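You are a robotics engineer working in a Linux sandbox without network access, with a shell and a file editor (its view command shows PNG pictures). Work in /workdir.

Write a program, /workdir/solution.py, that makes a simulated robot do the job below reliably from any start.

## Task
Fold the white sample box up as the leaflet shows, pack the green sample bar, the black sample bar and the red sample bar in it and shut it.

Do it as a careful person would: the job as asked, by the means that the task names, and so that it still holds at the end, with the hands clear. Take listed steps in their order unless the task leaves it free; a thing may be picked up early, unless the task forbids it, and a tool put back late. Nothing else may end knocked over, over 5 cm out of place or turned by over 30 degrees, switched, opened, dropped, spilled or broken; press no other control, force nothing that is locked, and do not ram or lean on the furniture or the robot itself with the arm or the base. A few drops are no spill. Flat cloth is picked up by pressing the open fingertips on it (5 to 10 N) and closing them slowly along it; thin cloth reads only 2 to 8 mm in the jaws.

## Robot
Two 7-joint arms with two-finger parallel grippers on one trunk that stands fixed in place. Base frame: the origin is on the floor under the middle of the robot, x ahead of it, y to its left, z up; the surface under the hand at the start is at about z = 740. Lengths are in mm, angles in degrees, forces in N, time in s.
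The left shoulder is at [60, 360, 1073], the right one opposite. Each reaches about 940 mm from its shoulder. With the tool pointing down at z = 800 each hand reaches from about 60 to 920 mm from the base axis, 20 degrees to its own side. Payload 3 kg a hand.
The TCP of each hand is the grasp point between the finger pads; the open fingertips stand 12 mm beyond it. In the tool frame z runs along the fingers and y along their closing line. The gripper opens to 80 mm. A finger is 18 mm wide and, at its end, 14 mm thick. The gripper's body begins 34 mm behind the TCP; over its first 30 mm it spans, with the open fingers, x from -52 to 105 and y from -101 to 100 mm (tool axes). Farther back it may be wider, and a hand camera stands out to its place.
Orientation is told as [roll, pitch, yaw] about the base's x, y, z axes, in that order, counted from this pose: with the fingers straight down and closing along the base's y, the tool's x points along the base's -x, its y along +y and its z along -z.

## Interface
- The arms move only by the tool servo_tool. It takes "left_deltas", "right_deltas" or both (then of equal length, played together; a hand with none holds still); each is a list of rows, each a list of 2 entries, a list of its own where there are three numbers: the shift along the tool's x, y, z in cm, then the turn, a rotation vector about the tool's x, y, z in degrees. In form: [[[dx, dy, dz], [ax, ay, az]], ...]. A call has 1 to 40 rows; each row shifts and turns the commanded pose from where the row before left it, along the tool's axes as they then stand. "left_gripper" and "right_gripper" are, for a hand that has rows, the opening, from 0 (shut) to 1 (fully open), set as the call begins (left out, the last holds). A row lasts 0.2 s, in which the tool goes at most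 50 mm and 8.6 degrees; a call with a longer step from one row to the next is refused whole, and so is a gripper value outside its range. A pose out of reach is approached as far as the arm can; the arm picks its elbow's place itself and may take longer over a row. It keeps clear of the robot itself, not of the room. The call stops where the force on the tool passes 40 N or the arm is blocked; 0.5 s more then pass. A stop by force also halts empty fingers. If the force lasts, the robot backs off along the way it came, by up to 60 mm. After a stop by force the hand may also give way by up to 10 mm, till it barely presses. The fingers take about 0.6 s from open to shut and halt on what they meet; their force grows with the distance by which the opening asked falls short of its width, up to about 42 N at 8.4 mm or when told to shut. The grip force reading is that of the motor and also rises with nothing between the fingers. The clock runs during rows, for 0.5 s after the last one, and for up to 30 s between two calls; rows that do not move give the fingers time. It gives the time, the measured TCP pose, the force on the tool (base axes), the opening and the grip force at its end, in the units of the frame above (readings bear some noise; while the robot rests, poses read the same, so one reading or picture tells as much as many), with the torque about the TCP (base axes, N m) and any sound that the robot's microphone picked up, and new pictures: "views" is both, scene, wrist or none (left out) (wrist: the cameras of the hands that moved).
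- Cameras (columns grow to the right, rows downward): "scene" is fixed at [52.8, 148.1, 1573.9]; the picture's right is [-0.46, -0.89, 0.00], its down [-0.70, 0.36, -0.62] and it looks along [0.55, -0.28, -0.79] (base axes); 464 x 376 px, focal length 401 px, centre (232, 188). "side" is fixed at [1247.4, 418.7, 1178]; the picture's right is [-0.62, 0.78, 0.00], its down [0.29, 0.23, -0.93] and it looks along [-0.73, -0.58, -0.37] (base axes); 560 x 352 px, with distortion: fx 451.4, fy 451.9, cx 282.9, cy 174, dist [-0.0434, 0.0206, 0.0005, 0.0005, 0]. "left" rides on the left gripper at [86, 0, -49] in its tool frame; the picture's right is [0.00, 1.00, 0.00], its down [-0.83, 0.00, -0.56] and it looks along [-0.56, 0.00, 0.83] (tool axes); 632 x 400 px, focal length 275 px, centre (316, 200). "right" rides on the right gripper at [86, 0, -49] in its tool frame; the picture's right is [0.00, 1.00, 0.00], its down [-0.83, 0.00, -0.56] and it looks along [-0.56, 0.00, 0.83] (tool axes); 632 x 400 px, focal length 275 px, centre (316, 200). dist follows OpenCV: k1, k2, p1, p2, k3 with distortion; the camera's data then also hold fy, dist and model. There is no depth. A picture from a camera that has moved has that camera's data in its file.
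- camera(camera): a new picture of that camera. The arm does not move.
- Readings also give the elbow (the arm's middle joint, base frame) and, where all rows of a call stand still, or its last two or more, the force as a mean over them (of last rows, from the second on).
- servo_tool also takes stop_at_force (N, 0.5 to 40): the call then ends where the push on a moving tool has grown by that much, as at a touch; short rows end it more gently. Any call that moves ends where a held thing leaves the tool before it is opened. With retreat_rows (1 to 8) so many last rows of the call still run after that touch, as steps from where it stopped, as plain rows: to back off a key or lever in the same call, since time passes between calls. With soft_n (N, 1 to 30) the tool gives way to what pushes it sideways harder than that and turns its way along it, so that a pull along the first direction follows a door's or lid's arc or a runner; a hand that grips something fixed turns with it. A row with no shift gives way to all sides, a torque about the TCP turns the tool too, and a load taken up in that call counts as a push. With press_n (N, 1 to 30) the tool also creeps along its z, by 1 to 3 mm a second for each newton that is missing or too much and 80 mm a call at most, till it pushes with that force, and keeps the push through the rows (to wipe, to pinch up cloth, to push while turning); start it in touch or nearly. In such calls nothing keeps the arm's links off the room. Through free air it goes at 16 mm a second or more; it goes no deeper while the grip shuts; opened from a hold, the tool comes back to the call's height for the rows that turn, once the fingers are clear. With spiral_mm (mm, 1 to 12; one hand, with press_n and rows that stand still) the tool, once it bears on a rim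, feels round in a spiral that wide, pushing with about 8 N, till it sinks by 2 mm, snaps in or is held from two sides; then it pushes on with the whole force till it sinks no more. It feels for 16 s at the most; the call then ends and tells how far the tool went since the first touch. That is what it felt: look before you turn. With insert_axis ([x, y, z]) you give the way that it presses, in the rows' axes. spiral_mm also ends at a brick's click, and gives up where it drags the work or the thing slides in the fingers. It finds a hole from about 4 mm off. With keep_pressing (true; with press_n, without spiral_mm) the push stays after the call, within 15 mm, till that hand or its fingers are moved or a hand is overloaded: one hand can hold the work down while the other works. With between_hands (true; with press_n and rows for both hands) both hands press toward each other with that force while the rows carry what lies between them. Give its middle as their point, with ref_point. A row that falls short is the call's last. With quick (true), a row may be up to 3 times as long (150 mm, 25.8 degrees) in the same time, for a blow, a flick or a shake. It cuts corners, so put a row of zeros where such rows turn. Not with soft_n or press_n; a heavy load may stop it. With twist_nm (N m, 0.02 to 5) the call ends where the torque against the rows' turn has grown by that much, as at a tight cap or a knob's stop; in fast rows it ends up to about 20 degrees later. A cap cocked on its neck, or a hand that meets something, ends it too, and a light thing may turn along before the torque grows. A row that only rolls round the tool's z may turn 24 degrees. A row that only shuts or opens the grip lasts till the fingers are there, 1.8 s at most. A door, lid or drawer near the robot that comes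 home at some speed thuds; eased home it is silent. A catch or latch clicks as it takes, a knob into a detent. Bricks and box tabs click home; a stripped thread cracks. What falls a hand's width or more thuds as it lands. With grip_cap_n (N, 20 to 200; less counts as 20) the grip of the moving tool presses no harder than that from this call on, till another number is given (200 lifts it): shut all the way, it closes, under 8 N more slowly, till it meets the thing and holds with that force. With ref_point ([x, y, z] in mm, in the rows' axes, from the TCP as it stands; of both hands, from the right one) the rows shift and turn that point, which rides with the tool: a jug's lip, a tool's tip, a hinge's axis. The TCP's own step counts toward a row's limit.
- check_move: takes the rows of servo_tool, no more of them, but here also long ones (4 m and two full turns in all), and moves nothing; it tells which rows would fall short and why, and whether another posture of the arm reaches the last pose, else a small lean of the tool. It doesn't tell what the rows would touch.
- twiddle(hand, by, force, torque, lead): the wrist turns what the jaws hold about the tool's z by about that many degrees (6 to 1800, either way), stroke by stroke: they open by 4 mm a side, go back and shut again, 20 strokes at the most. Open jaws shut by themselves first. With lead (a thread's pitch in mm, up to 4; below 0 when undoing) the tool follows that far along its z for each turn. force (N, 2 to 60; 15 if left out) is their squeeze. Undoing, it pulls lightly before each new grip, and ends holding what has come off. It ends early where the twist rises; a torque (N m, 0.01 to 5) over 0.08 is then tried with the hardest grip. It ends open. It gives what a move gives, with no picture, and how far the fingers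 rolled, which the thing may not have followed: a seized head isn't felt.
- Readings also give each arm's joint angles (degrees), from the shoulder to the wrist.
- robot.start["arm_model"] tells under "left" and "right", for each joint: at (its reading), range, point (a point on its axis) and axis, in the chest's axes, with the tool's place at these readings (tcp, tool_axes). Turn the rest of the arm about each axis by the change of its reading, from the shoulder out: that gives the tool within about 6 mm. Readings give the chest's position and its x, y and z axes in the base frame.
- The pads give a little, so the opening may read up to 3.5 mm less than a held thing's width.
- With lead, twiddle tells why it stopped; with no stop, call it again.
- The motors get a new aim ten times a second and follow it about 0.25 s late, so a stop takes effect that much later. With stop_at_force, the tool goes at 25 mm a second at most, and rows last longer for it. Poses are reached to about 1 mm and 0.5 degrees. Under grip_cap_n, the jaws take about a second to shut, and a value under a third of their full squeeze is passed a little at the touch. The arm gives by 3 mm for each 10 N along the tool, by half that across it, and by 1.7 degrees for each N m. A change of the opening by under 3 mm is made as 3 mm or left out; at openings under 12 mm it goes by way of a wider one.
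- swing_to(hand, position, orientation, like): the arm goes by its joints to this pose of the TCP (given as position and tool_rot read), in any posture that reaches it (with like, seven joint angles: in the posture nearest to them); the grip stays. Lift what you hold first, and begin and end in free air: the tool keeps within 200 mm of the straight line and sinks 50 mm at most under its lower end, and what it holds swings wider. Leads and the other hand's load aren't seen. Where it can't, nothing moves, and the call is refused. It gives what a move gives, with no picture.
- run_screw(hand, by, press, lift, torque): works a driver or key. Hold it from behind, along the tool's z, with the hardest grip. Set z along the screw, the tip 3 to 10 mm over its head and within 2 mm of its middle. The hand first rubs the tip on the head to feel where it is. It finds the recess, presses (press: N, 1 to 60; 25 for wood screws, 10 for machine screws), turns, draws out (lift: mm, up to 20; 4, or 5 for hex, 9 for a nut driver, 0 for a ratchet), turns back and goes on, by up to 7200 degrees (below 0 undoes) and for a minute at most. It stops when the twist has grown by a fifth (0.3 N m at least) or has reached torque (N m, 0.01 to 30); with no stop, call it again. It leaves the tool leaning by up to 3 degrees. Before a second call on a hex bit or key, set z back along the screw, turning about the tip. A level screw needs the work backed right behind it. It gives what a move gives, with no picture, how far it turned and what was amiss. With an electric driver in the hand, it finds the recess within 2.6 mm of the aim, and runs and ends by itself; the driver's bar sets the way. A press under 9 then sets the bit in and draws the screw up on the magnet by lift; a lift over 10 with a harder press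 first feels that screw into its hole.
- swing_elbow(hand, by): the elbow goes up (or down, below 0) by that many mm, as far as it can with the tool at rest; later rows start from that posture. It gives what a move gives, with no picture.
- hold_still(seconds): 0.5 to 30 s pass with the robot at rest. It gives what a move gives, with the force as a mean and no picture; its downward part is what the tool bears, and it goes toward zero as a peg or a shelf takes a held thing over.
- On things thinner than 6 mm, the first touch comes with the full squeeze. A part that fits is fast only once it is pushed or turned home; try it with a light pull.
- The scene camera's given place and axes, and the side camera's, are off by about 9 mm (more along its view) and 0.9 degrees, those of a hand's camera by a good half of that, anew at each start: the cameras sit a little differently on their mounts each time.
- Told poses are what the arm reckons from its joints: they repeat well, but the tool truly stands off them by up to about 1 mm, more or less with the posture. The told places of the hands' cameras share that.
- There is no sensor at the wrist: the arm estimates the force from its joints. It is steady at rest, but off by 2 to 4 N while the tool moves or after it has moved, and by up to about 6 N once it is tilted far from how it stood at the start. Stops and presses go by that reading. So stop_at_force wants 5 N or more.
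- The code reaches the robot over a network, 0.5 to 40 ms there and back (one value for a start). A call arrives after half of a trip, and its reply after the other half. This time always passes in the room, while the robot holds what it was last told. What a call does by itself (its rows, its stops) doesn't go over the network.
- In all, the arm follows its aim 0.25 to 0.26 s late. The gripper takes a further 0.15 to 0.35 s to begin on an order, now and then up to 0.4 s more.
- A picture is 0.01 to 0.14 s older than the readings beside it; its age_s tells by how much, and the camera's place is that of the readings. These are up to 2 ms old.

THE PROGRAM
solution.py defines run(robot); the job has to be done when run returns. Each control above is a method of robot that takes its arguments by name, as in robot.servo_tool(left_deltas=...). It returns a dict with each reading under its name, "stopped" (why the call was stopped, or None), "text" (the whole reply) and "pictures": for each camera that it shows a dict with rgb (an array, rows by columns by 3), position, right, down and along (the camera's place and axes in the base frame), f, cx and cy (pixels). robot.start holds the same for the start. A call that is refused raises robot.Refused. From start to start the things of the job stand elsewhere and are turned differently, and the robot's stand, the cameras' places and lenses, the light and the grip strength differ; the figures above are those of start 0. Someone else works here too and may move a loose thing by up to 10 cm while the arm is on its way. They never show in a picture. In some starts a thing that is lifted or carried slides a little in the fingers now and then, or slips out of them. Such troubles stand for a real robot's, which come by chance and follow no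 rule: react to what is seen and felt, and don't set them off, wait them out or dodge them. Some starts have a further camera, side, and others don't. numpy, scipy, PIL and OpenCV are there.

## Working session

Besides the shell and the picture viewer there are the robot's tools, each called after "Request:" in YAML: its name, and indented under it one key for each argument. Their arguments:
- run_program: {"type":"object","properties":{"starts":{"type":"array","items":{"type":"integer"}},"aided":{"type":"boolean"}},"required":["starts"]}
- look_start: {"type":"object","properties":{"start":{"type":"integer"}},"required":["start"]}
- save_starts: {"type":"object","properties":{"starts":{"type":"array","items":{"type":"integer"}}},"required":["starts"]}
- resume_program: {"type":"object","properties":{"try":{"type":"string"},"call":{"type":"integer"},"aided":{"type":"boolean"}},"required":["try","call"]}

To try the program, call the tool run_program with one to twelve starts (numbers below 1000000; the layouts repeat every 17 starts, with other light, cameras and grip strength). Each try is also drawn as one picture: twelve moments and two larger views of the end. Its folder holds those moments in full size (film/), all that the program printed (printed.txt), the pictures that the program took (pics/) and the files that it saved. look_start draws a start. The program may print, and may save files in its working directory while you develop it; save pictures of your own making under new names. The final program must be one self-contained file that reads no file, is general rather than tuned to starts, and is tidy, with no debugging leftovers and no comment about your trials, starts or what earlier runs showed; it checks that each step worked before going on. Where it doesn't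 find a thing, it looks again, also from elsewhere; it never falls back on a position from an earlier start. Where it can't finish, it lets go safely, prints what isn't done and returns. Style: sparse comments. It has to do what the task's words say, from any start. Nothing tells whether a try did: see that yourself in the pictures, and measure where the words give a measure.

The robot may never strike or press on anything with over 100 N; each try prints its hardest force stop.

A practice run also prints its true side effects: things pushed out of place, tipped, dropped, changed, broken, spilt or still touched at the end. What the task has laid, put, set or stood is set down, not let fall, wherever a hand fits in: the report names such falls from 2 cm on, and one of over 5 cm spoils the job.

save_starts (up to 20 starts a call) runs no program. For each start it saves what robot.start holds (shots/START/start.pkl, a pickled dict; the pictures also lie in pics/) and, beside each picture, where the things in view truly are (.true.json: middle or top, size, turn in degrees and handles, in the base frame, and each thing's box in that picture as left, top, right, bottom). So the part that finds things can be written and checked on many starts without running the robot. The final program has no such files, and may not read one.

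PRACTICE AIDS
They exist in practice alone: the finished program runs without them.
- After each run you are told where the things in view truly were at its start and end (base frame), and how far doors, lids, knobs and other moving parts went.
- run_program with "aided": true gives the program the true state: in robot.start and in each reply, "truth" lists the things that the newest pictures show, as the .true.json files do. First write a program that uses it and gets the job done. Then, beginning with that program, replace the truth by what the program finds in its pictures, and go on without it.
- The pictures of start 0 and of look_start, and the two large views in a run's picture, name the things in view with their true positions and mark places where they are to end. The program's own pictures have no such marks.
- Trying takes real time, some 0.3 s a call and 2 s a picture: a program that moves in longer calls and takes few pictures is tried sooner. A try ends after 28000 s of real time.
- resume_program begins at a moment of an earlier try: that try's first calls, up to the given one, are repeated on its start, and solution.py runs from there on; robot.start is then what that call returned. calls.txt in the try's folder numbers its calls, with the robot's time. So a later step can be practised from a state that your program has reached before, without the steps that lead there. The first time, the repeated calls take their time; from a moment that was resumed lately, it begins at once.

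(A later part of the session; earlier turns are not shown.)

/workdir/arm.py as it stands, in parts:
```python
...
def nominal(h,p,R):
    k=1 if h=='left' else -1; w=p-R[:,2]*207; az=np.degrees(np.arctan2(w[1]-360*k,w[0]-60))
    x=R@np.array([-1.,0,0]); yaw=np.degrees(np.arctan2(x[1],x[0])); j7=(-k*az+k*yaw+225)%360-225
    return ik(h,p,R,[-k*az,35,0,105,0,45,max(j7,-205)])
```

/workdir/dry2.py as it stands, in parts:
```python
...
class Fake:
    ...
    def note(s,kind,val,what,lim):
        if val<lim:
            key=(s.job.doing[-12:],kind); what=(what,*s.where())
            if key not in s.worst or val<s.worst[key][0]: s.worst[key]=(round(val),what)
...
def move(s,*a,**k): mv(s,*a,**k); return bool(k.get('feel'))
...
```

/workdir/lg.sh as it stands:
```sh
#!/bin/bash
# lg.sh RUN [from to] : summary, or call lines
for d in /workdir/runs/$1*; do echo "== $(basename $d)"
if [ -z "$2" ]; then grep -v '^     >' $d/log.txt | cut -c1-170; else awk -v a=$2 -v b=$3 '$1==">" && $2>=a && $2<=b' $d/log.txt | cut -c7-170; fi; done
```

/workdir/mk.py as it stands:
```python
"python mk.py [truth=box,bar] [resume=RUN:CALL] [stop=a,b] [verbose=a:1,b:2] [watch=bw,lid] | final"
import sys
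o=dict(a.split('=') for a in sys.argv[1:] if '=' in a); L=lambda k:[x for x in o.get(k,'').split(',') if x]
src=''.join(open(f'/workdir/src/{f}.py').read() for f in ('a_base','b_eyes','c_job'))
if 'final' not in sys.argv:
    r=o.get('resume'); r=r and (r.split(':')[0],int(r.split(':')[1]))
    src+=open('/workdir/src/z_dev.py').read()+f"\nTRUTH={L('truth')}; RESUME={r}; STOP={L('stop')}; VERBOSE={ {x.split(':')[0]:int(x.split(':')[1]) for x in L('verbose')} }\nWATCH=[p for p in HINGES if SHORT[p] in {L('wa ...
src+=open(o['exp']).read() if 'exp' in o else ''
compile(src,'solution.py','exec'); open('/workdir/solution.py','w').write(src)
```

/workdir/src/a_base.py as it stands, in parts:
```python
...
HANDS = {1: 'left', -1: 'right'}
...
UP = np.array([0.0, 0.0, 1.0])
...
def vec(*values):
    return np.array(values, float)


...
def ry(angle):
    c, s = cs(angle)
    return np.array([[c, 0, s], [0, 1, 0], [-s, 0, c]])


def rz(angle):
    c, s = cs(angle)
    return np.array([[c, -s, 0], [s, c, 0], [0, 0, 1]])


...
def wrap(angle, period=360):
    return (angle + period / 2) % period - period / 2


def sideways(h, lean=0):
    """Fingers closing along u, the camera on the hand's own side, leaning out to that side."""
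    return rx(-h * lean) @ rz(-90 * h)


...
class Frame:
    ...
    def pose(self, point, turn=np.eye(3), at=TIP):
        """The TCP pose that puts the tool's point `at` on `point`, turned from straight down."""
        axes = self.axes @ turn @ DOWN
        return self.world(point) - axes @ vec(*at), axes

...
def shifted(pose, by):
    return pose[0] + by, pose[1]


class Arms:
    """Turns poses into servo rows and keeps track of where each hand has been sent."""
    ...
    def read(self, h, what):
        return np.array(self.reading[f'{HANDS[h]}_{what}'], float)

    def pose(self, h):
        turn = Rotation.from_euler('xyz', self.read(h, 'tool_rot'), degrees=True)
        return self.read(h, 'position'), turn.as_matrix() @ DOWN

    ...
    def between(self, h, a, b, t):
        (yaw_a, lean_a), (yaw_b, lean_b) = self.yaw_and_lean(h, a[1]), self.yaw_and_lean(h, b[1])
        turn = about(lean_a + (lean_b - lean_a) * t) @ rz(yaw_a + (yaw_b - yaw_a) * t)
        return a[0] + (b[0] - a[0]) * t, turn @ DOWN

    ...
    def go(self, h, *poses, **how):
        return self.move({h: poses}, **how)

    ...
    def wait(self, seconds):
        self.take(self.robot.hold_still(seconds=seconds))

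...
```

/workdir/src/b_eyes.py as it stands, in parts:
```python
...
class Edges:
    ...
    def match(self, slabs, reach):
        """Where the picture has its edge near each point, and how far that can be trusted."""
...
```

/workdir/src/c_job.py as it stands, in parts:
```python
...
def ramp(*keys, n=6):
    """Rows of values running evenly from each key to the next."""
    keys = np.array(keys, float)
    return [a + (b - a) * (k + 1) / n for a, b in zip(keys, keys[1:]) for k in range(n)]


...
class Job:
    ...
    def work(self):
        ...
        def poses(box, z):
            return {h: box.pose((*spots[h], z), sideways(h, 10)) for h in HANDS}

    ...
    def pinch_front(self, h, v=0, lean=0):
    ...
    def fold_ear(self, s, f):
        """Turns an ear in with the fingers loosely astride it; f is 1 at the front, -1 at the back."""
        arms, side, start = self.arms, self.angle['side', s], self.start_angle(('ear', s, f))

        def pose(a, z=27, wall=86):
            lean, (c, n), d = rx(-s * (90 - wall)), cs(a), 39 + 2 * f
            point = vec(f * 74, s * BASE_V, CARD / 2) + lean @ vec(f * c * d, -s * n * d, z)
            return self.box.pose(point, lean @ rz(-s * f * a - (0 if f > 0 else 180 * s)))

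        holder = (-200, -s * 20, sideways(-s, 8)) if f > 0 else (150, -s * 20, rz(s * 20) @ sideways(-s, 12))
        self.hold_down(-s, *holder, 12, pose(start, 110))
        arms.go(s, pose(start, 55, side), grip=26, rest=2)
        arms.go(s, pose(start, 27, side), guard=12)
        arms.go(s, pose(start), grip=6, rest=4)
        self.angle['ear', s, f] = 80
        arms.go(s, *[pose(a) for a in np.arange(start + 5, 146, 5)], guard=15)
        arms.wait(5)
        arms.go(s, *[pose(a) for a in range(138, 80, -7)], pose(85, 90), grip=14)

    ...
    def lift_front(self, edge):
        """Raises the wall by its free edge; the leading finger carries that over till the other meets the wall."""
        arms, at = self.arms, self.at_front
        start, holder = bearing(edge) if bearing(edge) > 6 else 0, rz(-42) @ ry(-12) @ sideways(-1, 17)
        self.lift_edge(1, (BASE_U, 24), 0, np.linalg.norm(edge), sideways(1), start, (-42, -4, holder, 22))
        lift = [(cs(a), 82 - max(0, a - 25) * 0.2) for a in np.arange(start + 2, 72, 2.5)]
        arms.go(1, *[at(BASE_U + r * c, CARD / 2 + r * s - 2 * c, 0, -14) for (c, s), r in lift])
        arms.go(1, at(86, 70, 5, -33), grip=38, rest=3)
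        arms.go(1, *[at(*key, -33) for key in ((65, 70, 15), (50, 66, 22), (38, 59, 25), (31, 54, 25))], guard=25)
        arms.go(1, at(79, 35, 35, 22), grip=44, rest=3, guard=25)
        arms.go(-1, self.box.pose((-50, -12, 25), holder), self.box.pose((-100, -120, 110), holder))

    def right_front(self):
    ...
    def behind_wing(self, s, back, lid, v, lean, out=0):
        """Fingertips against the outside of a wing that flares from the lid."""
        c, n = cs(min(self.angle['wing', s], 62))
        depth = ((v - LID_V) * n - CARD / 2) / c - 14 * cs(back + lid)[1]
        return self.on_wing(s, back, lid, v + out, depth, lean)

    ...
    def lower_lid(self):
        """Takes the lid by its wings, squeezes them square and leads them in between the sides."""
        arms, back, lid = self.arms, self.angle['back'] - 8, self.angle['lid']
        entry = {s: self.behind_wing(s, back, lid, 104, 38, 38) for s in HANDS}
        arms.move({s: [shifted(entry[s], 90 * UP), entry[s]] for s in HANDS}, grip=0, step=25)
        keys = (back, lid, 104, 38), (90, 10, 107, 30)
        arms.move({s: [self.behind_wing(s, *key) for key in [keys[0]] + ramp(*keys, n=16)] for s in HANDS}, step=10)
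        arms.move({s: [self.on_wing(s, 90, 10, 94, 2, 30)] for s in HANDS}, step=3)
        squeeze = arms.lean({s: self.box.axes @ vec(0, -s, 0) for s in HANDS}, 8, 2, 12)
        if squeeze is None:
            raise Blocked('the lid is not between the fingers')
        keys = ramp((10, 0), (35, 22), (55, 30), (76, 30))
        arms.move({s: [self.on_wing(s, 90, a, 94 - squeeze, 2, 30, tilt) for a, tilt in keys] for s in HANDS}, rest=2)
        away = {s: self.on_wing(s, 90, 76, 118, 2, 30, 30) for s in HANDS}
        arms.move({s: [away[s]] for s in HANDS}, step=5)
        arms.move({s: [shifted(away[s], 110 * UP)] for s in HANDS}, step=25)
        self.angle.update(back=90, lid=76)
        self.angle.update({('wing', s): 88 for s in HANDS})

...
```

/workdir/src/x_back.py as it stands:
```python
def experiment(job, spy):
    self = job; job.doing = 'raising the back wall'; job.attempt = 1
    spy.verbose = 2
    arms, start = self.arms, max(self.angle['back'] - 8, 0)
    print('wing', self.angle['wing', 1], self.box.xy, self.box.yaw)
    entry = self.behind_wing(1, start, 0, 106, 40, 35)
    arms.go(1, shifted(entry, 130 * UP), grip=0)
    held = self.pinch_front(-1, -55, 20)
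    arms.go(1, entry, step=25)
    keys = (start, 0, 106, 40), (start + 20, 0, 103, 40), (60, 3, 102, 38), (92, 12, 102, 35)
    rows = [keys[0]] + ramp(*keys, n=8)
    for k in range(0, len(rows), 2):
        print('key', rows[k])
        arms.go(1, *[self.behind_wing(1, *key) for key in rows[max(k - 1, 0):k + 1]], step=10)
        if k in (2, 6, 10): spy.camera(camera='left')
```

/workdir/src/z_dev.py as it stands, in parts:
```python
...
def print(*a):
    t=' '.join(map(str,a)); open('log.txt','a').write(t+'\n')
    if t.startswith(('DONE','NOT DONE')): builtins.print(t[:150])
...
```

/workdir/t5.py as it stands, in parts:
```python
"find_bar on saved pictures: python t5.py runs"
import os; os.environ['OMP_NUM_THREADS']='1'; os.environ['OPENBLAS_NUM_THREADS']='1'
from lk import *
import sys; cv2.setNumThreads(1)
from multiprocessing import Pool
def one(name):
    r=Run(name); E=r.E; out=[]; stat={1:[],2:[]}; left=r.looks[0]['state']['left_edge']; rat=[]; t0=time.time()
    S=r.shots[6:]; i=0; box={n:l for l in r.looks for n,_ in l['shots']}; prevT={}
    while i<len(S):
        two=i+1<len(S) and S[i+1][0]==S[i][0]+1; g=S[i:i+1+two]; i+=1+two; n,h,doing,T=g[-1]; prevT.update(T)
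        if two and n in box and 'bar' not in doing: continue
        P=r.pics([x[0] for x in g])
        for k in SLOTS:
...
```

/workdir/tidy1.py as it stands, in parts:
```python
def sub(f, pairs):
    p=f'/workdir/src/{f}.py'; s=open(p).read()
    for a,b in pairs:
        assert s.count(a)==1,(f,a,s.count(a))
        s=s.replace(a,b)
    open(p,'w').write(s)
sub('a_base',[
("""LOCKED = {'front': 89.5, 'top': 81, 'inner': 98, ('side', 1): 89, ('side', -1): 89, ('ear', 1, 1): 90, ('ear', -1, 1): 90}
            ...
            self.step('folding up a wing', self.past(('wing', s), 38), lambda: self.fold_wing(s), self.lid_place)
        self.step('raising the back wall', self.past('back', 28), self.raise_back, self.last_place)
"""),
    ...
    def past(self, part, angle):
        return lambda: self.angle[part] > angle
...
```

```bash
cd /workdir && cat runs/072_start28/log.txt | cut -c1-170 | sed 's/^ *//' | tail -36
```

```text
wing 48.606254297725414 [545.  58.] 0.6688667507354666
> 294 experiment L[-228. 147. 140.] F[ 2. 4. -1.] g0 R[ -52. -134. 280.] F[-1. 0. -0.] g0 bw=-0 lid=-0 w+=50 box[-0. -1.]
> 296 pinch_front L[-228. 147. 140.] F[0. 4. 0.] g0 R[ 73. -55. 58.] F[-1. -1. 0.] g34 bw=-0 w+=50 box[-0. -1.]
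> 298 pinch_front L[-228. 147. 140.] F[ 1. 4. -1.] g0 R[ 72. -55. 18.] F[-1. -1. 0.] g34 bw=-0 w+=50 box[-0. -1.]
> 300 pinch_front L[-228. 147. 140.] F[ 1. 4. -1.] g0 R[ 72. -55. 18.] F[-2. -1. 0.] g9 bw=-0 w+=50 box[-1. -1.]
> 302 experiment L[-229. 148. 9.] F[1. 4. 1.] g0 R[ 73. -55. 18.] F[-2. -1. 0.] g9 lid=0 w+=50 box[-1. -2.]
key (0, 0, 106, 40)
> 304 experiment L[-229. 113. 10.] F[-1. 6. -1.] g0 R[ 73. -55. 18.] F[-2. -1. 0.] g9 lid=0 w+=50 box[-1. -2.]
key [  5.   0. 105.  40.]
> 306 experiment L[-227. 113. 21.] F[-1. 3. -3.] g0 R[ 72. -55. 18.] F[-1. -2. 0.] g9 lid=1 w+=50 box[-1. -2.]
key [ 10.   0. 104.  40.]
> 309 experiment L[-225. 111. 32.] F[ 0. 5. -3.] g0 R[ 73. -55. 18.] F[-1. -2. 0.] g9 lid=3 w+=52 box[-1. -2.]
key [ 15.   0. 104.  40.]
> 311 experiment L[-222. 111. 42.] F[-1. 4. -3.] g0 R[ 73. -55. 18.] F[-0. -2. 0.] g9 lid=5 w+=54 box[-1. -2.]
key [ 20.   0. 103.  40.]
> 314 experiment L[-218. 110. 53.] F[-0. 4. -2.] g0 R[ 73. -55. 18.] F[ 0. -2. 0.] g9 lid=7 w+=56 box[-1. -2.]
key [ 30.   1. 103.  40.]
> 316 experiment L[-207. 110. 76.] F[-1. 4. -2.] g0 R[ 73. -55. 18.] F[ 0. -2. 1.] g9 lid=11 w+=58 box[-1. -2.]
key [ 40.   2. 102.  39.]
> 319 experiment L[-191. 109. 96.] F[ 0. 3. -3.] g0 R[ 73. -55. 18.] F[ 0. -2. 2.] g9 lid=12 w+=61 box[-1. -2.]
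key [ 50.   2. 102.  38.]
> 321 experiment L[-172. 109. 114.] F[-2. 5. -3.] g0 R[ 73. -55. 18.] F[ 0. -1. 2.] g9 lid=12 w+=61 box[-2. -2.]
key [ 60.   3. 102.  38.]
> 323 experiment L[-151. 109. 129.] F[-1. 5. -4.] g0 R[ 73. -55. 18.] F[ 0. -2. 2.] g9 lid=12 w+=61 box[-2. -2.]
key [ 68.   5. 102.  37.]
> 325 experiment L[-129. 109. 139.] F[-0. 4. -3.] g0 R[ 73. -55. 18.] F[ 0. -2. 4.] g10 lid=11 w+=62 box[-2. -2.]
key [ 76.   8. 102.  36.]
> 327 experiment L[-105. 109. 145.] F[-3. 3. -1.] g0 R[ 73. -55. 19.] F[ 1. -1. 3.] g10 lid=10 w+=64 box[-2. -2.]
key [ 84.  10. 102.  36.]
> 329 experiment L[-80. 108. 147.] F[ 1. 4. -3.] g0 R[ 73. -55. 19.] F[ 1. -1. 4.] g10 lid=9 w+=67 box[-1. -2.]
key [ 92.  12. 102.  35.]
> 331 experiment L[-54. 108. 146.] F[-1. 5. -2.] g0 R[ 73. -55. 19.] F[ 1. -2. 4.] g9 lid=8 w+=68 box[-1. -1.]
DONE 688
```

```bash
cd /workdir; cat jl.sh; ./jl.sh 071_start28 293 312 L | cut -c1-150 | grep -v pinch; echo; ./jl.sh 071_start55 164 176 R | cut -c1-170; echo; ./jl.sh 071_start28 109 113 R | cut -c1-170; ./jl.sh 071_start50 18 27 | cut -c1-220; sed -n 1,200p dry2.py | cut -c1-200 | head -70
```

```text
#!/bin/bash
# jl.sh RUNDIR a b : calls with joints
python - "$@" <<'P'
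import sys
d,a,b=sys.argv[1],int(sys.argv[2]),int(sys.argv[3]); hand=sys.argv[4] if len(sys.argv)>4 else 'LR'
J={}
for l in open(f'/workdir/runs/{d}/joints.txt'):
    n,w,q=eval(l); J[n]=q
for l in open(f'/workdir/runs/{d}/log.txt'):
    t=l.split()
    if t and t[0]=='>' and a<=int(t[1])<=b:
        s=' '.join(t[1:]); head,rest=s.split(' L[',1); L,R=rest.split(' R[',1)
        print(head,*[f'{k}[{x} q{[round(v) for v in q]}'.replace('.','').replace(',','').replace('[ ','[') for k,x,q in zip('LR',(L,R),J[int(t[1])]) if k in hand])
P
293 raise_back L[-228 149 140] F[1 2 0] g0 q[-37 -37 59 174 90 68 -142]
297 raise_back L[-229 149 10] F[1 3 1] g0 q[-96 -32 122 164 112 65 -167]
298 raise_back L[-79 109 148] F[1 3 -1] g0 q[-88 -4 106 148 70 41 -130]
299 raise_back L[-54 109 145] F[0 2 0] g0 q[-94 -14 110 143 74 49 -132]
300 raise_back L[-54 109 145] F[-0 2 0] g0 q[-94 -14 110 143 74 49 -132]
301 raise_back L[-200 155 214] F[2 4 -3] g0 q[-148 37 160 174 42 39 -108]
304 view L[-48 135 280] F[-1 2 -1] g0 q[-127 13 149 137 -8 55 -63]
305 straighten L[-48 136 281] F[1 3 0] g0 q[20 -11 1 137 0 54 -69]
308 view L[52 135 379] F[-1 0 -1] g0 q[18 0 -1 109 0 71 -73]
311 raise_back L[-218 147 159] F[1 3 -1] g0 q[-14 -30 36 174 81 54 -134]
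312 let_go L[-220 178 199] F[2 2 -1] g0 q[-41 -55 51 174 79 85 -134]

164 fold_front R[-101 -119 110] F[1 3 2] g0 q[15 2 -9 157 -101 -4 55]
165 fold_front R[-101 -119 110] F[1 3 3] g0 q[15 2 -9 157 -101 -4 55]
166 fold_front R[-101 -119 110] F[1 3 3] g0 q[15 2 -9 157 -101 -4 55]
167 fold_front R[-101 -119 110] F[1 3 2] g0 q[15 2 -9 157 -101 -4 55]
168 fold_front R[-101 -119 110] F[1 3 2] g0 q[15 2 -9 157 -101 -4 55]
169 seat_tabs R[-101 -119 110] F[1 3 2] g0 q[15 2 -9 157 -101 -4 55]
170 seat_tabs R[-77 -182 196] F[-0 2 -1] g0 q[76 7 -71 134 -163 -33 105]
171 let_go R[-77 -183 196] F[-0 1 -1] g0 q[76 7 -71 134 -163 -33 105]
172 let_go R[-77 -183 196] F[-0 1 -1] g0 q[76 7 -71 134 -163 -33 105]
173 let_go R[-77 -183 196] F[-0 1 -1] g0 q[76 7 -71 134 -163 -33 105]
174 view R[-77 -183 196] F[-0 2 -1] g0 q[76 7 -71 134 -163 -33 105]
175 let_go R[-77 -183 196] F[1 2 -0] g0 q[76 7 -71 134 -163 -33 105]
176 straighten R[-77 -182 196] F[1 3 0] g0 q[76 7 -71 134 -163 -33 105]

109 fold_ear R[-202 -21 4] F[-2 -2 12] g0 q[49 27 9 145 9 2 -42]
110 fold_ear R[-202 -21 4] F[-3 -2 12] g0 q[49 27 9 145 9 2 -42]
111 fold_ear R[-201 -21 4] F[-2 -1 11] g0 q[49 27 9 145 9 2 -42]
18 drag L[-115 20 9] F[0 1 -0] g0 q[36 40 12 115 4 21 -64] R[109 -3 9] F[-1 2 2] g0 q[7 42 8 110 8 24 -68]
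19 drag L[-115 19 5] F[-2 2 7] g0 q[36 40 12 115 4 21 -64] R[109 -3 5] F[-4 0 8] g0 q[7 42 8 110 8 24 -68]
20 drag L[-115 19 5] F[-2 2 7] g0 q[36 40 12 115 4 21 -64] R[109 -3 5] F[-5 -0 10] g0 q[7 42 8 110 8 24 -68]
21 drag L[-115 19 5] F[-3 2 9] g0 q[36 40 12 115 4 21 -64] R[109 -3 5] F[-5 -0 10] g0 q[7 42 8 110 8 24 -68]
24 slide_box L[-229 164 5] F[1 1 -1] g0 q[20 26 19 149 10 0 -64] R[-5 201 5] F[-3 0 2] g2 q[25 49 10 98 1 29 -58]
25 let_go L[-232 173 54] F[-0 0 -1] g0 q[13 16 26 153 12 6 -65] R[-4 200 5] F[-3 -0 3] g0 q[25 49 10 98 1 29 -58]
26 let_go L[-232 173 55] F[-0 0 -1] g0 q[13 16 26 153 12 7 -65] R[-4 200 5] F[-2 0 2] g0 q[25 49 10 98 1 29 -58]
27 let_go L[-232 173 55] F[0 0 -1] g0 q[13 16 26 153 12 7 -65] R[-2 192 54] F[-1 1 1] g0 q[24 42 11 101 1 32 -59]
"kinematic dry run of src: python dry2.py starts margin"
import sys,json,numpy as np,geo,arm,traceback
from tools import load,truth
from scipy.spatial.transform import Rotation as Rot
G={}; exec(''.join(open(f'src/{f}.py').read() for f in ('a_base','b_eyes','c_job')),G); globals().update({k:v for k,v in G.items() if k[0]!='_'})
MARGIN=int(sys.argv[2]) if len(sys.argv)>2 else 8
geo.pts.__defaults__=(14,)
KEY={'front':'fw','top':'wt','inner':'iw','back':'bw','lid':'lid','flap':'lf'}
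for s_,n in ((1,'r'),(-1,'l')): KEY.update({('side',s_):n+'s',('wing',s_):n+'lw',('ear',s_,1):n+'fe',('ear',s_,-1):n+'be'})
class Fake:
    class Refused(Exception): pass
    def __init__(s,n):
        s.start=load(n); s.r=dict(s.start); s.T=truth(n); s.t=0; s.calls=0; s.g={1:80,-1:80}; s.worst={}
        s.p={h:(np.array(s.r[HANDS[h]+'_position']),Rot.from_euler('xyz',s.r[HANDS[h]+'_tool_rot'],degrees=True).as_matrix()@DOWN) for h in HANDS}
        l=s.T['sample box leaflet']; s.leaf=Frame(*l['centre'][:2],l['yaw']+180)
    def reply(s):
        s.calls+=1
        for h,(p,R) in s.p.items():
            s.r[HANDS[h]+'_position']=p; s.r[HANDS[h]+'_tool_rot']=Rot.from_matrix(R@DOWN).as_euler('xyz',degrees=True)
            f=s.where()[0]
            s.r[HANDS[h]+'_grip_width']=(s.g[h]>5)*s.g[h] or (40 if f=='carry_bar' else 9 if f in('pinch_front','seat_tabs') else 0)
        s.r['text']=''; return dict(s.r)
    def where(s):
        st=[f for f in traceback.extract_stack() if f.filename=='<string>' and f.name not in('go','move','servo','grip','step','work','<lambda>','run','lean')]
        return (st[-1].name,st[-1].lineno-NB) if st else ('',0)
    def hold_still(s,seconds): s.t+=seconds; return s.reply()
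    def servo_tool(s,**k):
        hs=[h for h in HANDS if HANDS[h]+'_deltas' in k]; n=len(k[HANDS[hs[0]]+'_deltas']); assert 1<=n<=40; s.t+=.5
        for h in hs:
            if HANDS[h]+'_gripper' in k: s.g[h]=80*k[HANDS[h]+'_gripper']; assert 0<=s.g[h]<=80
        for i in range(n):
            d=0
            for h in hs:
                a,b=map(np.array,k[HANDS[h]+'_deltas'][i]); p,R=s.p[h]; assert np.linalg.norm(a)<=5 and np.linalg.norm(b)<=8.6,(a,b,s.where())
                s.p[h]=p+R@a*10,R@about(b); d=max(d,np.linalg.norm(a)*10)
            s.t+=max(.2,d/25 if 'stop_at_force' in k else 0)
            if i%3==1 or i==n-1: s.check(hs,i%6==1 or i==n-1)
        return s.reply()
    def note(s,kind,val,what,lim):
        if val<lim:
            key=(s.job.doing[-12:],kind); what=(what,*s.where())
            if key not in s.worst or val<s.worst[key][0]: s.worst[key]=(round(val),what)
    def check(s,hs,full):
        d=geo.handhand(s.p[1],s.g[1],s.p[-1],s.g[-1]); s.note('hh',*d,MARGIN)
        for h in hs:
            p,R=s.p[h]
            for k,P in geo.cloud(s.g[h]).items():
                Q=s.leaf.local(P@R.T+p); a=np.array([0,-169,265.])/314; w=Q-[0,96,0]; t=np.clip(w@a,0,314)
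                d=np.linalg.norm(w-t[:,None]*a-np.c_[np.clip(w[:,0],-210,210),0*t,0*t],axis=1).min(); s.note('leaf',d,k,25)
            b=s.job.box
            if b is not None and p[2]<1000:
                c,e=geo.handcard(b.local(p),b.axes.T@R,s.g[h],{KEY[k]:v for k,v in s.job.angle.items()},-2000); s.note('card',*c,min(MARGIN,4)); s.job.doing.startswith('raising') or s.note('table',*e,
        if full:
            Q={}
            for h in HANDS:
                if h in hs or h not in s.Q: s.Q[h]=arm.nominal(HANDS[h],*s.p[h])
                Q[h],e=s.Q[h]; s.note('reach',-e,(h,Q[h].round().tolist()),-.5); s.note('j6',Q[h][5],h,-12); s.note('j4',Q[h][3],h,50)
            for a in arm.armarm(Q[1],Q[-1]): s.note('arm',a[0],a[1:],185 if 'fore' in a else 135)
    Q={}
NB=len((open('src/a_base.py').read()+open('src/b_eyes.py').read()).splitlines())
def lean(s,dirs,force,first,limit,enough=None):
    if limit==22: s.clicks=2
    s.move({h:[shifted(s.aim[h],d*(5 if d[2] else min(first,5)))] for h,d in dirs.items()},rest=8); return first+7 if first>2 else 4
Arms.lean=lean; Arms.straighten=lambda s,h,p:None
mv=Arms.move
def move(s,*a,**k): mv(s,*a,**k); return bool(k.get('feel'))
Arms.move=move
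for n in map(int,sys.argv[1].split(',')):
    r=Fake(n); job=r.job=Job(r); T=r.T; b=T['white sample box']; box0=Frame(*b['centre'][:2],b['yaw']-90)
    bars={k:Bar(*T[k+' sample bar']['centre'][:2],T[k+' sample bar']['yaw']+90) for k in SLOTS}
```

```bash
cd /workdir && for r in 071_start55 071_start54 071_start31 071_start41; do a=$(grep -n "lift_front" runs/$r/log.txt | tail -1 | awk '{print $3}'); echo $r; ./jl.sh $r $((a-1)) $a R | cut -c1-120;  b=$(grep "seat_tabs" runs/$r/log.txt | head -2 | tail -1 | awk '{print $2}'); ./jl.sh $r $b $((b+1)) R | cut -c1-120; done; sed -n 70,100p dry2.py | cut -c1-220
```

```text
071_start55
157 lift_front R[-45 -4 6] F[-2 1 22] g0 q[16 30 7 132 -114 6 83]
158 lift_front R[-101 -120 110] F[0 4 2] g0 q[15 2 -9 157 -101 -4 55]
170 seat_tabs R[-77 -182 196] F[-0 2 -1] g0 q[76 7 -71 134 -163 -33 105]
171 let_go R[-77 -183 196] F[-0 1 -1] g0 q[76 7 -71 134 -163 -33 105]
071_start54
149 lift_front R[-45 -5 6] F[-3 -2 22] g0 q[7 30 17 134 -110 12 80]
150 lift_front R[-100 -120 110] F[-1 -0 1] g0 q[-1 0 9 159 -101 -2 60]
164 seat_tabs R[-24 -251 330] F[0 1 0] g0 q[41 -30 -36 141 -18 65 -73]
165 straighten R[-23 -251 330] F[-1 -2 1] g0 q[2 -24 0 142 0 62 -89]
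071_start31
146 lift_front R[-44 -3 7] F[-5 -4 21] g0 q[32 32 -1 129 -98 5 79]
147 lift_front R[-101 -119 110] F[-1 -1 1] g0 q[26 2 -8 157 -88 1 57]
159 seat_tabs R[-29 -250 329] F[1 -1 1] g0 q[54 -31 -41 140 -21 65 -63]
160 straighten R[-29 -250 330] F[1 -0 1] g0 q[10 -23 0 141 0 62 -80]
071_start41
147 lift_front R[-44 -1 6] F[-5 -1 20] g0 q[52 36 -11 124 -56 4 50]
148 lift_front R[-100 -119 110] F[1 1 -2] g0 q[51 8 -17 151 -63 5 46]
163 seat_tabs R[-100 -120 110] F[1 0 -0] g0 q[51 7 -17 151 -63 6 46]
164 seat_tabs R[-100 -120 110] F[1 0 -0] g0 q[51 7 -17 151 -63 6 46]
    bars={k:Bar(*T[k+' sample bar']['centre'][:2],T[k+' sample bar']['yaw']+90) for k in SLOTS}
    class Pic:
        wood=np.ones((4,4)); shows=lambda s,b:True; cover=lambda s,x:np.zeros((4,4),bool); project=lambda s,p:p[:,:2]; pick=lambda s,i,p:np.zeros(len(p))
    E=job.eyes; E.picture=lambda *a:Pic(); E.find_box=lambda *a:box0; E.calibrate=lambda *a:box0; E.table_edges=lambda p:map(int,json.load(open('edges.json'))[str(n)])
    E.read_box=lambda p,box,angle,*a:(box,dict(angle[0])); E.find_bar=lambda p,name,*a:bars[name]
    E.find_leaflets=lambda p:[Frame(*r.leaf.world((0,96.5,0))[:2],r.leaf.yaw)]
    def wrap_(name,after):
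        f=getattr(job,name)
        def g(*a): out=f(*a); after(out,*a); return out
        setattr(job,name,g)
    at=lambda v:Bar(*job.box.world((-3,v,0))[:2],0,3)
    wrap_('carry_bar',lambda o,h,k:bars.update({k:at(SLOTS[k])})); wrap_('spread',lambda o,*a:bars.update(green=at(60),black=at(-60)))
    wrap_('free_spot',lambda o,k,bar,p:(bars.update({k:Bar(*o,bar.yaw)}),print('  slide',k,bar.xy.round(),o.round())))
    if len(sys.argv)>3: ff=job.fold_front; job.fold_front=lambda:(job.angle.update(zip(('front','top','inner'),map(int,sys.argv[3].split(',')))),ff())
    job.doing="survey"; job.work()
    print('start',n,'time',round(r.t),'calls',r.calls)
    for k,v in r.worst.items():
        if k[1] in ('leaf','reach','arm','hh','j4') or 'front' in k[0]: print('  ',k,v)
```

```bash
cd /workdir && cat > wb.py <<'E'
import sys,numpy as np,arm
G={}; exec(''.join(open(f'src/{f}.py').read() for f in ('a_base','b_eyes','c_job')),G); globals().update({k:v for k,v in G.items() if k[0]!='_'})
A=Arms.__new__(Arms)
def bends(h,poses,n=4):
    out=[]
    for a,b in zip(poses,poses[1:]):
        for k in range(n+1 if b is poses[-1] else n):
            q,e=arm.nominal(HANDS[h],*A.between(h,a,b,k/n)); j5,j6=q[4],q[5]
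            if j6<0: j5,j6=wrap(j5+180),-j6
            out.append(f'{j6:.0f}@{j5:.0f}')
    return ' '.join(out)
if __name__=='__main__':
  holder=rz(-42)@ry(-12)@sideways(-1,17)
  for x,y in ((509,-99),(470,-94),(505,-43),(505,57)):
    B=Frame(x,y); sb=B.pose((-30,-250,330),sideways(-1))
    old=[B.pose((-50,-12,25),holder),B.pose((-100,-120,110),holder),B.pose((-100,-140,140),holder),sb]
    new=[B.pose((-50,-12,25),holder),B.pose((-85,-85,110),rz(-30)@sideways(-1,27)),B.pose((-70,-160,260),sideways(-1,20)),sb]
    print(x,y,'old',bends(-1,old,3)); print('        new',bends(-1,new,3))
E
python wb.py
```

```text
509 -99 old 17@-145 2@-113 0@-112 2@78 3@90 3@108 3@135 22@1 44@1 62@-0
        new 17@-145 18@177 4@110 13@95 20@56 35@35 50@26 54@16 58@8 62@-0
470 -94 old 20@-146 4@-119 2@-119 1@70 2@81 3@99 2@-72 25@-15 46@1 63@-0
        new 20@-146 21@-177 3@123 11@103 18@57 35@35 51@26 55@16 60@8 63@-0
505 -43 old 6@-95 5@-97 3@-96 1@-88 1@-79 1@-69 1@-57 22@-4 43@-0 62@-0
        new 6@-95 15@-169 16@145 9@100 16@58 31@36 46@27 52@17 57@8 62@-0
505 57 old 10@-69 9@-71 8@-71 8@-68 8@-63 8@-59 8@-54 23@-12 43@-2 62@-0
        new 10@-69 2@-74 10@162 4@97 12@55 25@35 40@27 48@16 55@7 62@-0
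```

```bash
cd /workdir && cat > wb2.py <<'E'
from wb import *
holder=rz(-42)@ry(-12)@sideways(-1,17)
for x,y in ((509,-99),(470,-94),(505,-43),(505,57)):
    B=Frame(x,y); sb=B.pose((-30,-250,330),sideways(-1))
    for nm,p,t in (('a',(-100,-120,110),rz(-42)@sideways(-1,4)),('b',(-90,-130,140),rz(-42)@sideways(-1,0))):
        P=[B.pose((-50,-12,25),holder),B.pose(p,t),B.pose((p[0],-140,p[2]+30),t),sb]
        print(x,y,nm,bends(-1,P,4))
E
python wb2.py
```

```text
509 -99 a 17@-145 1@-88 0@-41 7@1 17@6 19@6 20@5 22@5 23@5 35@3 45@2 54@1 62@-0
509 -99 b 17@-145 1@-76 5@-21 16@-3 28@0 30@0 31@0 33@0 34@0 42@-0 49@-0 56@-0 62@-0
470 -94 a 20@-146 2@-99 0@-61 11@-51 16@6 18@5 19@5 21@5 23@4 35@3 46@2 55@1 63@-0
470 -94 b 20@-146 2@-88 4@-31 15@-4 28@0 30@0 31@0 33@0 35@0 43@0 50@-0 57@-0 63@-0
505 -43 a 6@-95 3@-74 3@-37 9@-5 18@4 19@4 20@4 22@4 23@4 34@2 44@1 54@1 62@-0
505 -43 b 6@-95 4@-64 8@-23 18@-5 29@0 30@0 32@-0 33@-0 34@-0 42@-0 49@-0 56@-0 62@-0
505 57 a 10@-69 9@-51 9@-28 14@-9 21@1 22@1 23@1 24@2 25@2 34@1 44@1 53@0 62@-0
505 57 b 10@-69 10@-45 14@-20 22@-6 31@-0 32@-0 34@-0 35@-0 36@-0 42@-0 49@-0 55@-0 62@-0
```

```bash
cd /workdir && for d in runs/06[4-9]_* runs/071_*; do grep -A3 "^   !.*passed its limit" $d/log.txt | grep -v "^--" | sed "s/the force on the tool passed its limit//; s/stopped in//; s/  */ /g" | cut -c1-90 | awk -v d=$(basename $d) '{printf "%s%s", (NR%4==1? d" ":" | "), $0; if(NR%4==0) print ""}' | cut -c1-330; done; python - <<'E'
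import glob,collections,re
S=collections.defaultdict(list)
for d in glob.glob('/workdir/runs/071_*'):
    J={n:q for n,w,q in map(eval,open(d+'/joints.txt'))}
    for l in open(d+'/log.txt'):
        m=re.match(r'\s+> (\d+) (\w+) L\[(.*?)\] F\[(.*?)\] g\d+ R\[(.*?)\] F\[(.*?)\]',l)
        if m:
            for k in (0,1):
                p=[float(x) for x in m[3+2*k].split()]; F=[float(x) for x in m[4+2*k].split()]
                if p[2]<12 and F[2]>7: S[m[2],'LR'[k],round(p[0]/60)*60].append(J[int(m[1])][k][5])
for k,v in sorted(S.items()):
    if min(map(abs,v))<10 and len(v)>8: print(k,len(v),'j6',round(min(v)),round(max(v)))
E
```

```text
064_start15  ! 142 row 2 (right hand):  |  left [681. 26. 752.] [ 30. 53. -2. 86. 2. 41. -64.] [1. 0. 0.] [-0. 2. 2.] |  right [456. -0. 759.] [ 39. 33. -4. 127. -81. 6. 68.] [ 0. -1. 7.] [-4. -0. -1.] |  > 144 lift_front L[177. 25. 1.] F[1. 0. 0.] g0 R[-44. -4. 8.] F[ 0. -1. 7.] g4
064_start3  ! 333 row 1 (right hand):  |  left [ 513. 157. 1082.] [ 20. -9. 4. 127. 0. 62. -67.] [-0. 0. -0.] [-0. -2. -0.] |  right [ 540. -131. 760.] [ 1. 34. 21. 127. -30. 23. -134.] [-1. 0. -1.] [-0. -2. -1.] |  > 335 carry_bar L[-29. 249. 331.] F[-0. 0. -0.] g0 R[ -4. -39. 8.] F[-1. 0. -1.] g40
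067_start37  ! 333 row 1 (right hand):  |  left [ 513. 156. 1081.] [ 25. -9. -1. 128. 0. 61. -66.] [ 1. -1. 0.] [ 0. 1. -0.] |  right [540. -54. 760.] [ 15. 37. 16. 120. -22. 26. -132.] [ 1. -1. -2.] [-0. 1. 1.] |  > 335 carry_bar L[-28. 250. 329.] F[ 1. -1. 0.] g0 R[-2. 41. 8.] F[ 1. -1. -2.] g40
067_start38  ! 132 row 29 (left hand):  |  left [299. -75. 756.] [ 47. 30. 11. 139. -9. 6. -24.] [ 0. -0. -1.] [ 1. -2. 1.] |  right [ 540. -170. 781.] [ -6. 29. 23. 133. -22. 20. -110.] [-2. -0. 3.] [ 1. -2. 1.] |  > 134 fold_ear L[-200. 19. 4.] F[ 0. -1. -1.] g2 R[ 39. -76. 29.] F[-2. -0. 3.] g6
067_start39  ! 343 row 10 (right hand):  |  left [ 517. 258. 1082.] [ 23. -14. -10. 132. -3. 62. -75.] [-1. -2. 1.] [2. 0. 2.] |  right [ 822. -106. 772.] [ 16. 64. 3. 67. -4. 34. -178.] [1. 4. 1.] [-6. 1. -2.] |  > 345 slide_bar L[-25. 251. 330.] F[-1. -1. 1.] g46 R[ 275. -118. 21.] F[1. 4. 1.] g10
067_start39  ! 357 row 1 (right hand):  |  left [ 517. 258. 1082.] [ 22. -14. -9. 132. -2. 62. -75.] [-1. -1. 0.] [2. 1. 4.] |  right [544. -34. 760.] [ 21. 38. 12. 117. -16. 27. -136.] [-2. 3. 1.] [-4. 2. -1.] |  > 359 carry_bar L[-25. 251. 330.] F[-1. -1. 0.] g46 R[ -4. -41. 8.] F[-2. 3. 1.] g40
071_start28  ! 112 row 29 (right hand):  |  left [541. 134. 781.] [ -1. 31. 23. 130. -22. 21. -106.] [2. 2. 0.] [-4. 1. 1.] |  right [301. 36. 757.] [ 50. 26. 9. 145. 9. 2. -42.] [0. 0. 0.] [-0. -0. 2.] |  > 114 fold_ear L[40. 75. 29.] F[2. 2. 0.] g7 R[-201. -20. 5.] F[0. 0. 0.] g10
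071_start50  ! 22 row 20 (right hand):  |  left [388. 69. 757.] [ 20. 26. 19. 149. 10. -0. -64.] [ 1. 1. -1.] [-1. 1. 1.] |  right [614. 39. 757.] [ 25. 49. 10. 98. 1. 29. -58.] [-2. 1. 2.] [-4. -1. -0.] |  > 24 slide_box L[-229. 164. 5.] F[ 1. 1. -1.] g0 R[ -5. 201. 5.] F[-3. 0. 2.] g2
('drag', 'L', -120) 11 j6 6 21
('drag', 'R', -120) 17 j6 2 20
('fold_ear', 'L', -180) 60 j6 -7 7
('fold_ear', 'R', -180) 57 j6 -5 2
('fold_over', 'L', -60) 30 j6 8 14
('fold_over', 'R', -60) 30 j6 7 11
('hold_down', 'L', -180) 46 j6 -7 42
('hold_down', 'L', -60) 27 j6 8 14
('hold_down', 'R', -180) 55 j6 -5 40
('hold_down', 'R', -60) 50 j6 0 12
('lift_edge', 'L', -60) 85 j6 8 14
('lift_edge', 'R', -60) 174 j6 0 12
('lift_front', 'R', -60) 40 j6 0 12
```

```bash
cd /workdir && ./jl.sh 071_start55 16 29 | cut -c1-200; ./lg.sh 071_start55 | sed -n 2,8p
```

```text
18 drag L[111 20 71] F[-4 -1 -1] g0 q[37 55 -2 74 7 42 -23] R[-114 -4 71] F[1 1 -1] g0 q[-2 17 13 140 12 28 -125]
19 drag L[111 20 9] F[-2 -2 3] g0 q[37 62 -1 70 7 38 -23] R[-114 -3 10] F[1 2 -1] g0 q[-2 27 12 138 10 21 -126]
20 drag L[111 20 4] F[-3 2 5] g0 q[37 63 -1 70 7 38 -23] R[-114 -3 5] F[-0 4 5] g0 q[-2 28 12 137 10 20 -126]
21 drag L[111 20 4] F[-3 4 8] g0 q[37 63 -1 70 7 38 -23] R[-114 -3 5] F[-1 4 8] g0 q[-2 28 12 137 10 20 -126]
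22 drag L[111 20 4] F[-4 5 11] g0 q[37 63 -1 70 7 38 -23] R[-114 -3 5] F[-0 4 7] g0 q[-2 28 12 137 10 20 -126]
23 slide_box L[67 87 4] F[1 -3 6] g0 q[29 51 9 92 2 31 -57] R[-131 200 5] F[-0 -3 7] g0 q[21 24 20 151 32 -1 -83]
24 view L[-50 136 279] F[-2 -3 -1] g0 q[28 -5 11 130 1 54 -51] R[-49 -135 281] F[0 2 -1] g0 q[15 -21 3 147 2 54 -73]
27 drag L[-93 59 133] F[-1 -1 -1] g0 q[34 15 15 133 0 27 -36] R[64 -31 122] F[1 2 1] g0 q[12 20 11 126 7 34 -79]
28 view L[-32 141 280] F[0 -2 1] g0 q[27 -2 13 128 1 55 -51] R[-67 -128 279] F[1 1 -1] g0 q[9 -20 8 146 4 54 -77]
17 22s survey 0 (609,-185,36)   
26 41s up a side 0 (510,-107,8) lf=5  
   ? 27 ['left hand out of reach, approached as far as the arm can: row 6 (row 6: the arm would meet the other arm; short by 12.0 mm and 1.0 degrees)']
folding up a side: out of reach
33 50s up a side 0 (510,-107,8)   
41 68s up a side 0 (504,-98,3)   
63 118s up a side 1 (505,-99,2) iw=3 s+=78  
```

```bash
cd /workdir && cat > ed73.py <<'E'
exec(open('tidy1.py').read().split("sub('a_base'")[0])
sub('c_job',[
("self.past('back', 28), self.raise_back, self.last_place)","self.past('back', 28), self.raise_back, self.lid_place)"),
("""        entry = self.behind_wing(1, start, 0, 106, 40, 35)
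        arms.go(1, shifted(entry, 130 * UP), grip=0)
        held = self.pinch_front(-1, -55, 20)
        arms.go(1, entry, step=25)
        keys = (start, 0, 106, 40), (start + 20, 0, 103, 40), (60, 3, 102, 38), (92, 12, 102, 35)
        arms.go(1, *[self.behind_wing(1, *key) for key in [keys[0]] + ramp(*keys, n=8)], step=10, rest=2)
        arms.wait(5)
        away = self.behind_wing(1, 35, 0, 102, 38, 45)
        arms.go(1, *[self.behind_wing(1, *key) for key in ramp(keys[-1], (35, 0, 102, 38), n=10)], away,
                shifted(away, 130 * UP))
""","""        keys = (start, 0, 101, 40), (start + 20, 0, 99, 40), (60, 3, 98, 38), (90, 12, 98, 35)
        aside = self.box.pose((-205, 165, 150), sideways(1, 25))
        arms.go(1, aside, grip=0)
        held = self.pinch_front(-1, -55, 20)
        arms.go(1, self.behind_wing(1, *keys[0], 35), step=25)
        arms.go(1, *[self.behind_wing(1, *key) for key in [keys[0]] + ramp(*keys, n=8)], step=10, rest=2)
        arms.wait(5)
        down = ramp(keys[-1], (35, 0, 99, 38), n=10)
        arms.go(1, *[self.behind_wing(1, *key) for key in down], self.behind_wing(1, *down[-1], 45), aside)
"""),
("""        arms.go(-1, self.box.pose((-50, -12, 25), holder), self.box.pose((-100, -120, 110), holder))
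""","""        arms.go(-1, self.box.pose((-50, -12, 25), holder), self.box.pose((-90, -130, 140), rz(-42) @ sideways(-1)))
"""),
("""        holder = (-200, -s * 20, sideways(-s, 8)) if f > 0 else (150, -s * 20, rz(s * 20) @ sideways(-s, 12))
""","""        holder = (-180, -s * 8, ry(6) @ sideways(-s, 8)) if f > 0 else (150, -s * 20, rz(s * 20) @ sideways(-s, 12))
"""),
])
s=open('dry2.py').read()
s=s.replace("s.note('j4',Q[h][3],h,50)","s.note('j4',Q[h][3],h,50); s.note('j4max',174-Q[h][3],h,5)")
s=s.replace("if k[1] in ('leaf','reach','arm','hh','j4') or 'front' in k[0]","if k[1] in ('leaf','reach','arm','hh','j4','j4max') or 'front' in k[0] or 'ear' in k[0] or 'back' in k[0]")
s=s.replace("    job.doing=\"survey\"; job.work()","""    import os
    def again(name,first):
        f=getattr(job,name)
        def g(*a):
            job.angle.update(first(*a)); f(*a)
        setattr(job,name,g)
    R=float(os.environ.get('R',0))
    if R:
        again('fold_side',lambda s:{('side',s):60*R}); again('fold_ear',lambda s,f:{('ear',s,f):60*R}); again('fold_flap',lambda:{'flap':84*R})
        again('fold_wing',lambda s:{('wing',s):37*R}); again('raise_back',lambda:{'back':28*R}); again('lower_lid',lambda:{'back':28+49*R,'lid':59*R*R})
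    job.doing="survey"; job.work()""")
open('dry2.py','w').write(s)
E
python ed73.py && (python dry2.py 11,4 8 > v/d0.txt 2>&1 & R=0.5 python dry2.py 11,4 8 > v/d1.txt 2>&1 & R=1 python dry2.py 11,4 8 > v/d2.txt 2>&1 & wait); for k in 0 1 2; do echo "-- $k"; grep -v slide v/d$k.txt | cut -c1-150; done
```

```text
-- 0
start 11 time 699 calls 270
   ('ng up a side', 'hh') (7, ('l7-body', 'fold_over', 311))
   ('e front wall', 'card') (1, ('body-wt', 'seat_tabs', 463))
   (' up the flap', 'arm') (117, (('fore', 'l7'), 'fold_flap', 343))
start 4 time 696 calls 270
   ('ng up a side', 'hh') (7, ('l7-body', 'fold_over', 311))
   ('e front wall', 'j6') (-16, (-1, 'lift_front', 427))
   ('e front wall', 'card') (1, ('body-wt', 'seat_tabs', 463))
   (' up the flap', 'arm') (117, (('l7', 'fore'), 'fold_flap', 343))
   ('ting the lid', 'j4max') (5, (-1, 'lower_lid', 512))
-- 1
start 11 time 687 calls 270
   ('ng up a side', 'hh') (7, ('l7-body', 'fold_over', 311))
   ('e front wall', 'card') (1, ('body-wt', 'seat_tabs', 463))
   (' up the flap', 'arm') (117, (('fore', 'l7'), 'fold_flap', 343))
start 4 time 684 calls 270
   ('ng up a side', 'hh') (7, ('l7-body', 'fold_over', 311))
   ('e front wall', 'j6') (-16, (-1, 'lift_front', 427))
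   ('e front wall', 'card') (1, ('body-wt', 'seat_tabs', 463))
   (' up the flap', 'arm') (117, (('l7', 'fore'), 'fold_flap', 343))
-- 2
start 11 time 675 calls 269
   ('ng up a side', 'hh') (7, ('l7-body', 'fold_over', 311))
   ('e front wall', 'card') (1, ('body-wt', 'seat_tabs', 463))
   (' up the flap', 'arm') (117, (('fore', 'l7'), 'fold_flap', 343))
start 4 time 673 calls 269
   ('ng up a side', 'hh') (7, ('l7-body', 'fold_over', 311))
   ('e front wall', 'j6') (-16, (-1, 'lift_front', 427))
   ('e front wall', 'card') (1, ('body-wt', 'seat_tabs', 463))
   (' up the flap', 'arm') (117, (('l7', 'fore'), 'lift_edge', 299))
```

```bash
cd /workdir && cat > ed73b.py <<'E'
exec(open('tidy1.py').read().split("sub('a_base'")[0])
sub('c_job',[
("""        arms.move({s: [shifted(entry[s], 90 * UP), entry[s]] for s in HANDS}, grip=0, step=25)
""","""        arms.move({s: [shifted(entry[s], vec(30, 0, 90)), entry[s]] for s in HANDS}, grip=0, step=25)
"""),
])
E
python ed73b.py && R=0.01 python dry2.py 11,4 8 | grep -v slide | grep "start\|lid\|back" | cut -c1-150; ./lg.sh 071_start32 | grep "up a wing"; ./lg.sh 071_start31 | grep "up a wing"; python mk.py resume=071_start28:283 stop=packing
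```

```text
start 11 time 702 calls 270
start 4 time 700 calls 270
267 624s up a wing 1 (582,-1,-1) w+=49  
286 666s up a wing 1 (583,-2,-2) w-=47  
253 589s up a wing 1 (582,-49,-2) w+=46  
272 632s up a wing 1 (582,-50,-3) w-=48  
```

Request:
resume_program:
  try: "071_start28"
  call: 283
  aided: true

```text
start 28: the program ran to its end; ended at 695 s after 25 calls; force stops 1, the hardest at 40 N; side effects: none; picture: runs/073_start28/film.png
truly, at the start (base frame, mm): white sample box middle [624.0, -11.0, 741.0], turned 80.0 degrees; green sample bar middle [858.0, 65.0, 749.0], turned 93.0 degrees; white sample box inside top [622.0, -11.0, 743.0], turned 80.0 degrees; black sample bar middle [825.0, -67.0, 749.0], turned -180.0 degrees; red sample bar middle [863.0, -209.0, 749.0], turned -128.0 degrees; sample box leaflet middle [573.0, -371.0, 873.0], turned -170.0 degrees; white sample box right back ear middle [548.0, 122.0, 741.0], turned to 0.0 degrees (shut 90.0, open 0.0); white sample box right lid wing middle [452.0, 129.0, 741.0], turned to 0.0 degrees (shut 90.0, open 0.0); white sample box right side middle [645.0, 105.0, 741.0], turned to 0.0 degrees (shut 90.0, open 0.0); white sample box left front ear middle [702.0, -145.0, 741.0], turned to -0.0 degrees (shut 90.0, open 0.0); white sample box left side middle [603.0, -127.0, 741.0], turned to 0.0 degrees (shut 90.0, open 0.0); white sample box back wall middle [527.0, 6.0, 741.0], turned to -0.0 degrees (shut 90.0, open 0.0); white sample box lid middle [436.0, 22.0, 741.0], turned to 0.0 degrees (shut 90.0, open 0.0); white sample box left back ear middle [507.0, -110.0, 741.0], turned to 0.0 degrees (shut 90.0, open 0.0); white sample box right front ear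 middle [743.0, 88.0, 741.0], turned to -0.0 degrees (shut 90.0, open 0.0); white sample box lid flap middle [348.0, 38.0, 741.0], turned to 0.0 degrees (shut 90.0, open 0.0)
truly, at the end (base frame, mm): white sample box middle [576.0, 59.0, 741.0], turned 93.0 degrees; green sample bar middle [858.0, 65.0, 749.0], turned 93.0 degrees; white sample box inside top [575.0, 59.0, 743.0], turned 93.0 degrees; black sample bar middle [825.0, -67.0, 749.0], turned -180.0 degrees; red sample bar middle [863.0, -209.0, 749.0], turned -128.0 degrees; white sample box left lid wing middle [417.0, -52.0, 820.0], turned to 46.9 degrees (shut 90.0, open 0.0); white sample box right lid wing middle [407.0, 154.0, 820.0], turned to 49.6 degrees (shut 90.0, open 0.0); white sample box lid flap middle [362.0, 49.0, 862.0], turned to 100.9 degrees (shut 90.0, open 0.0); white sample box left back ear middle [507.0, -17.0, 763.0], turned to 90.8 degrees (shut 90.0, open 0.0); white sample box right side middle [572.0, 156.0, 763.0], turned to 88.7 degrees (shut 90.0, open 0.0); white sample box left side middle [581.0, -38.0, 763.0], turned to 88.7 degrees (shut 90.0, open 0.0); white sample box right back ear middle [501.0, 128.0, 763.0], turned to 92.5 degrees (shut 90.0, open 0.0); white sample box lid middle [407.0, 51.0, 809.0], turned to -0.3 degrees (shut 90.0, open 0.0); white sample box right front ear middle [646.0, 132.0, 764.0], turned to 89.5 degrees (shut 90.0, open 0.0); white sample box left front ear middle [653.0, -7.0, 764.0], turned to 89.5 degrees (shut 90.0, open 0.0); white sample box wall top middle [650.0, 63.0, 785.0], turned to 80.9 degrees (shut 90.0, open 0.0)
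truly, parts that move: white sample box right back ear turns from 90 (shut) to 0 (open) degrees: 0 at the start, 0 to 157.2 on the way, 92.5 at the end; white sample box right lid wing turns from 90 (shut) to 0 (open) degrees: 0 at the start, -0.2 to 98 on the way, 49.6 at the end; white sample box right side turns from 90 (shut) to 0 (open) degrees: 0 at the start, 0 to 133.3 on the way, 88.7 at the end; white sample box left front ear turns from 90 (shut) to 0 (open) degrees: -0 at the start, -0 to 142.7 on the way, 89.5 at the end; white sample box left side turns from 90 (shut) to 0 (open) degrees: 0 at the start, 0 to 132.4 on the way, 88.7 at the end; white sample box back wall turns from 90 (shut) to 0 (open) degrees: -0 at the start, -1.1 to 36.2 on the way, 36.1 at the end; white sample box lid turns from 90 (shut) to 0 (open) degrees: 0 at the start, -0.3 to 9.2 on the way, -0.3 at the end; white sample box left back ear turns from 90 (shut) to 0 (open) degrees: 0 at the start, 0 to 155.4 on the way, 90.8 at the end
NOT DONE raising the back wall dev stop
```

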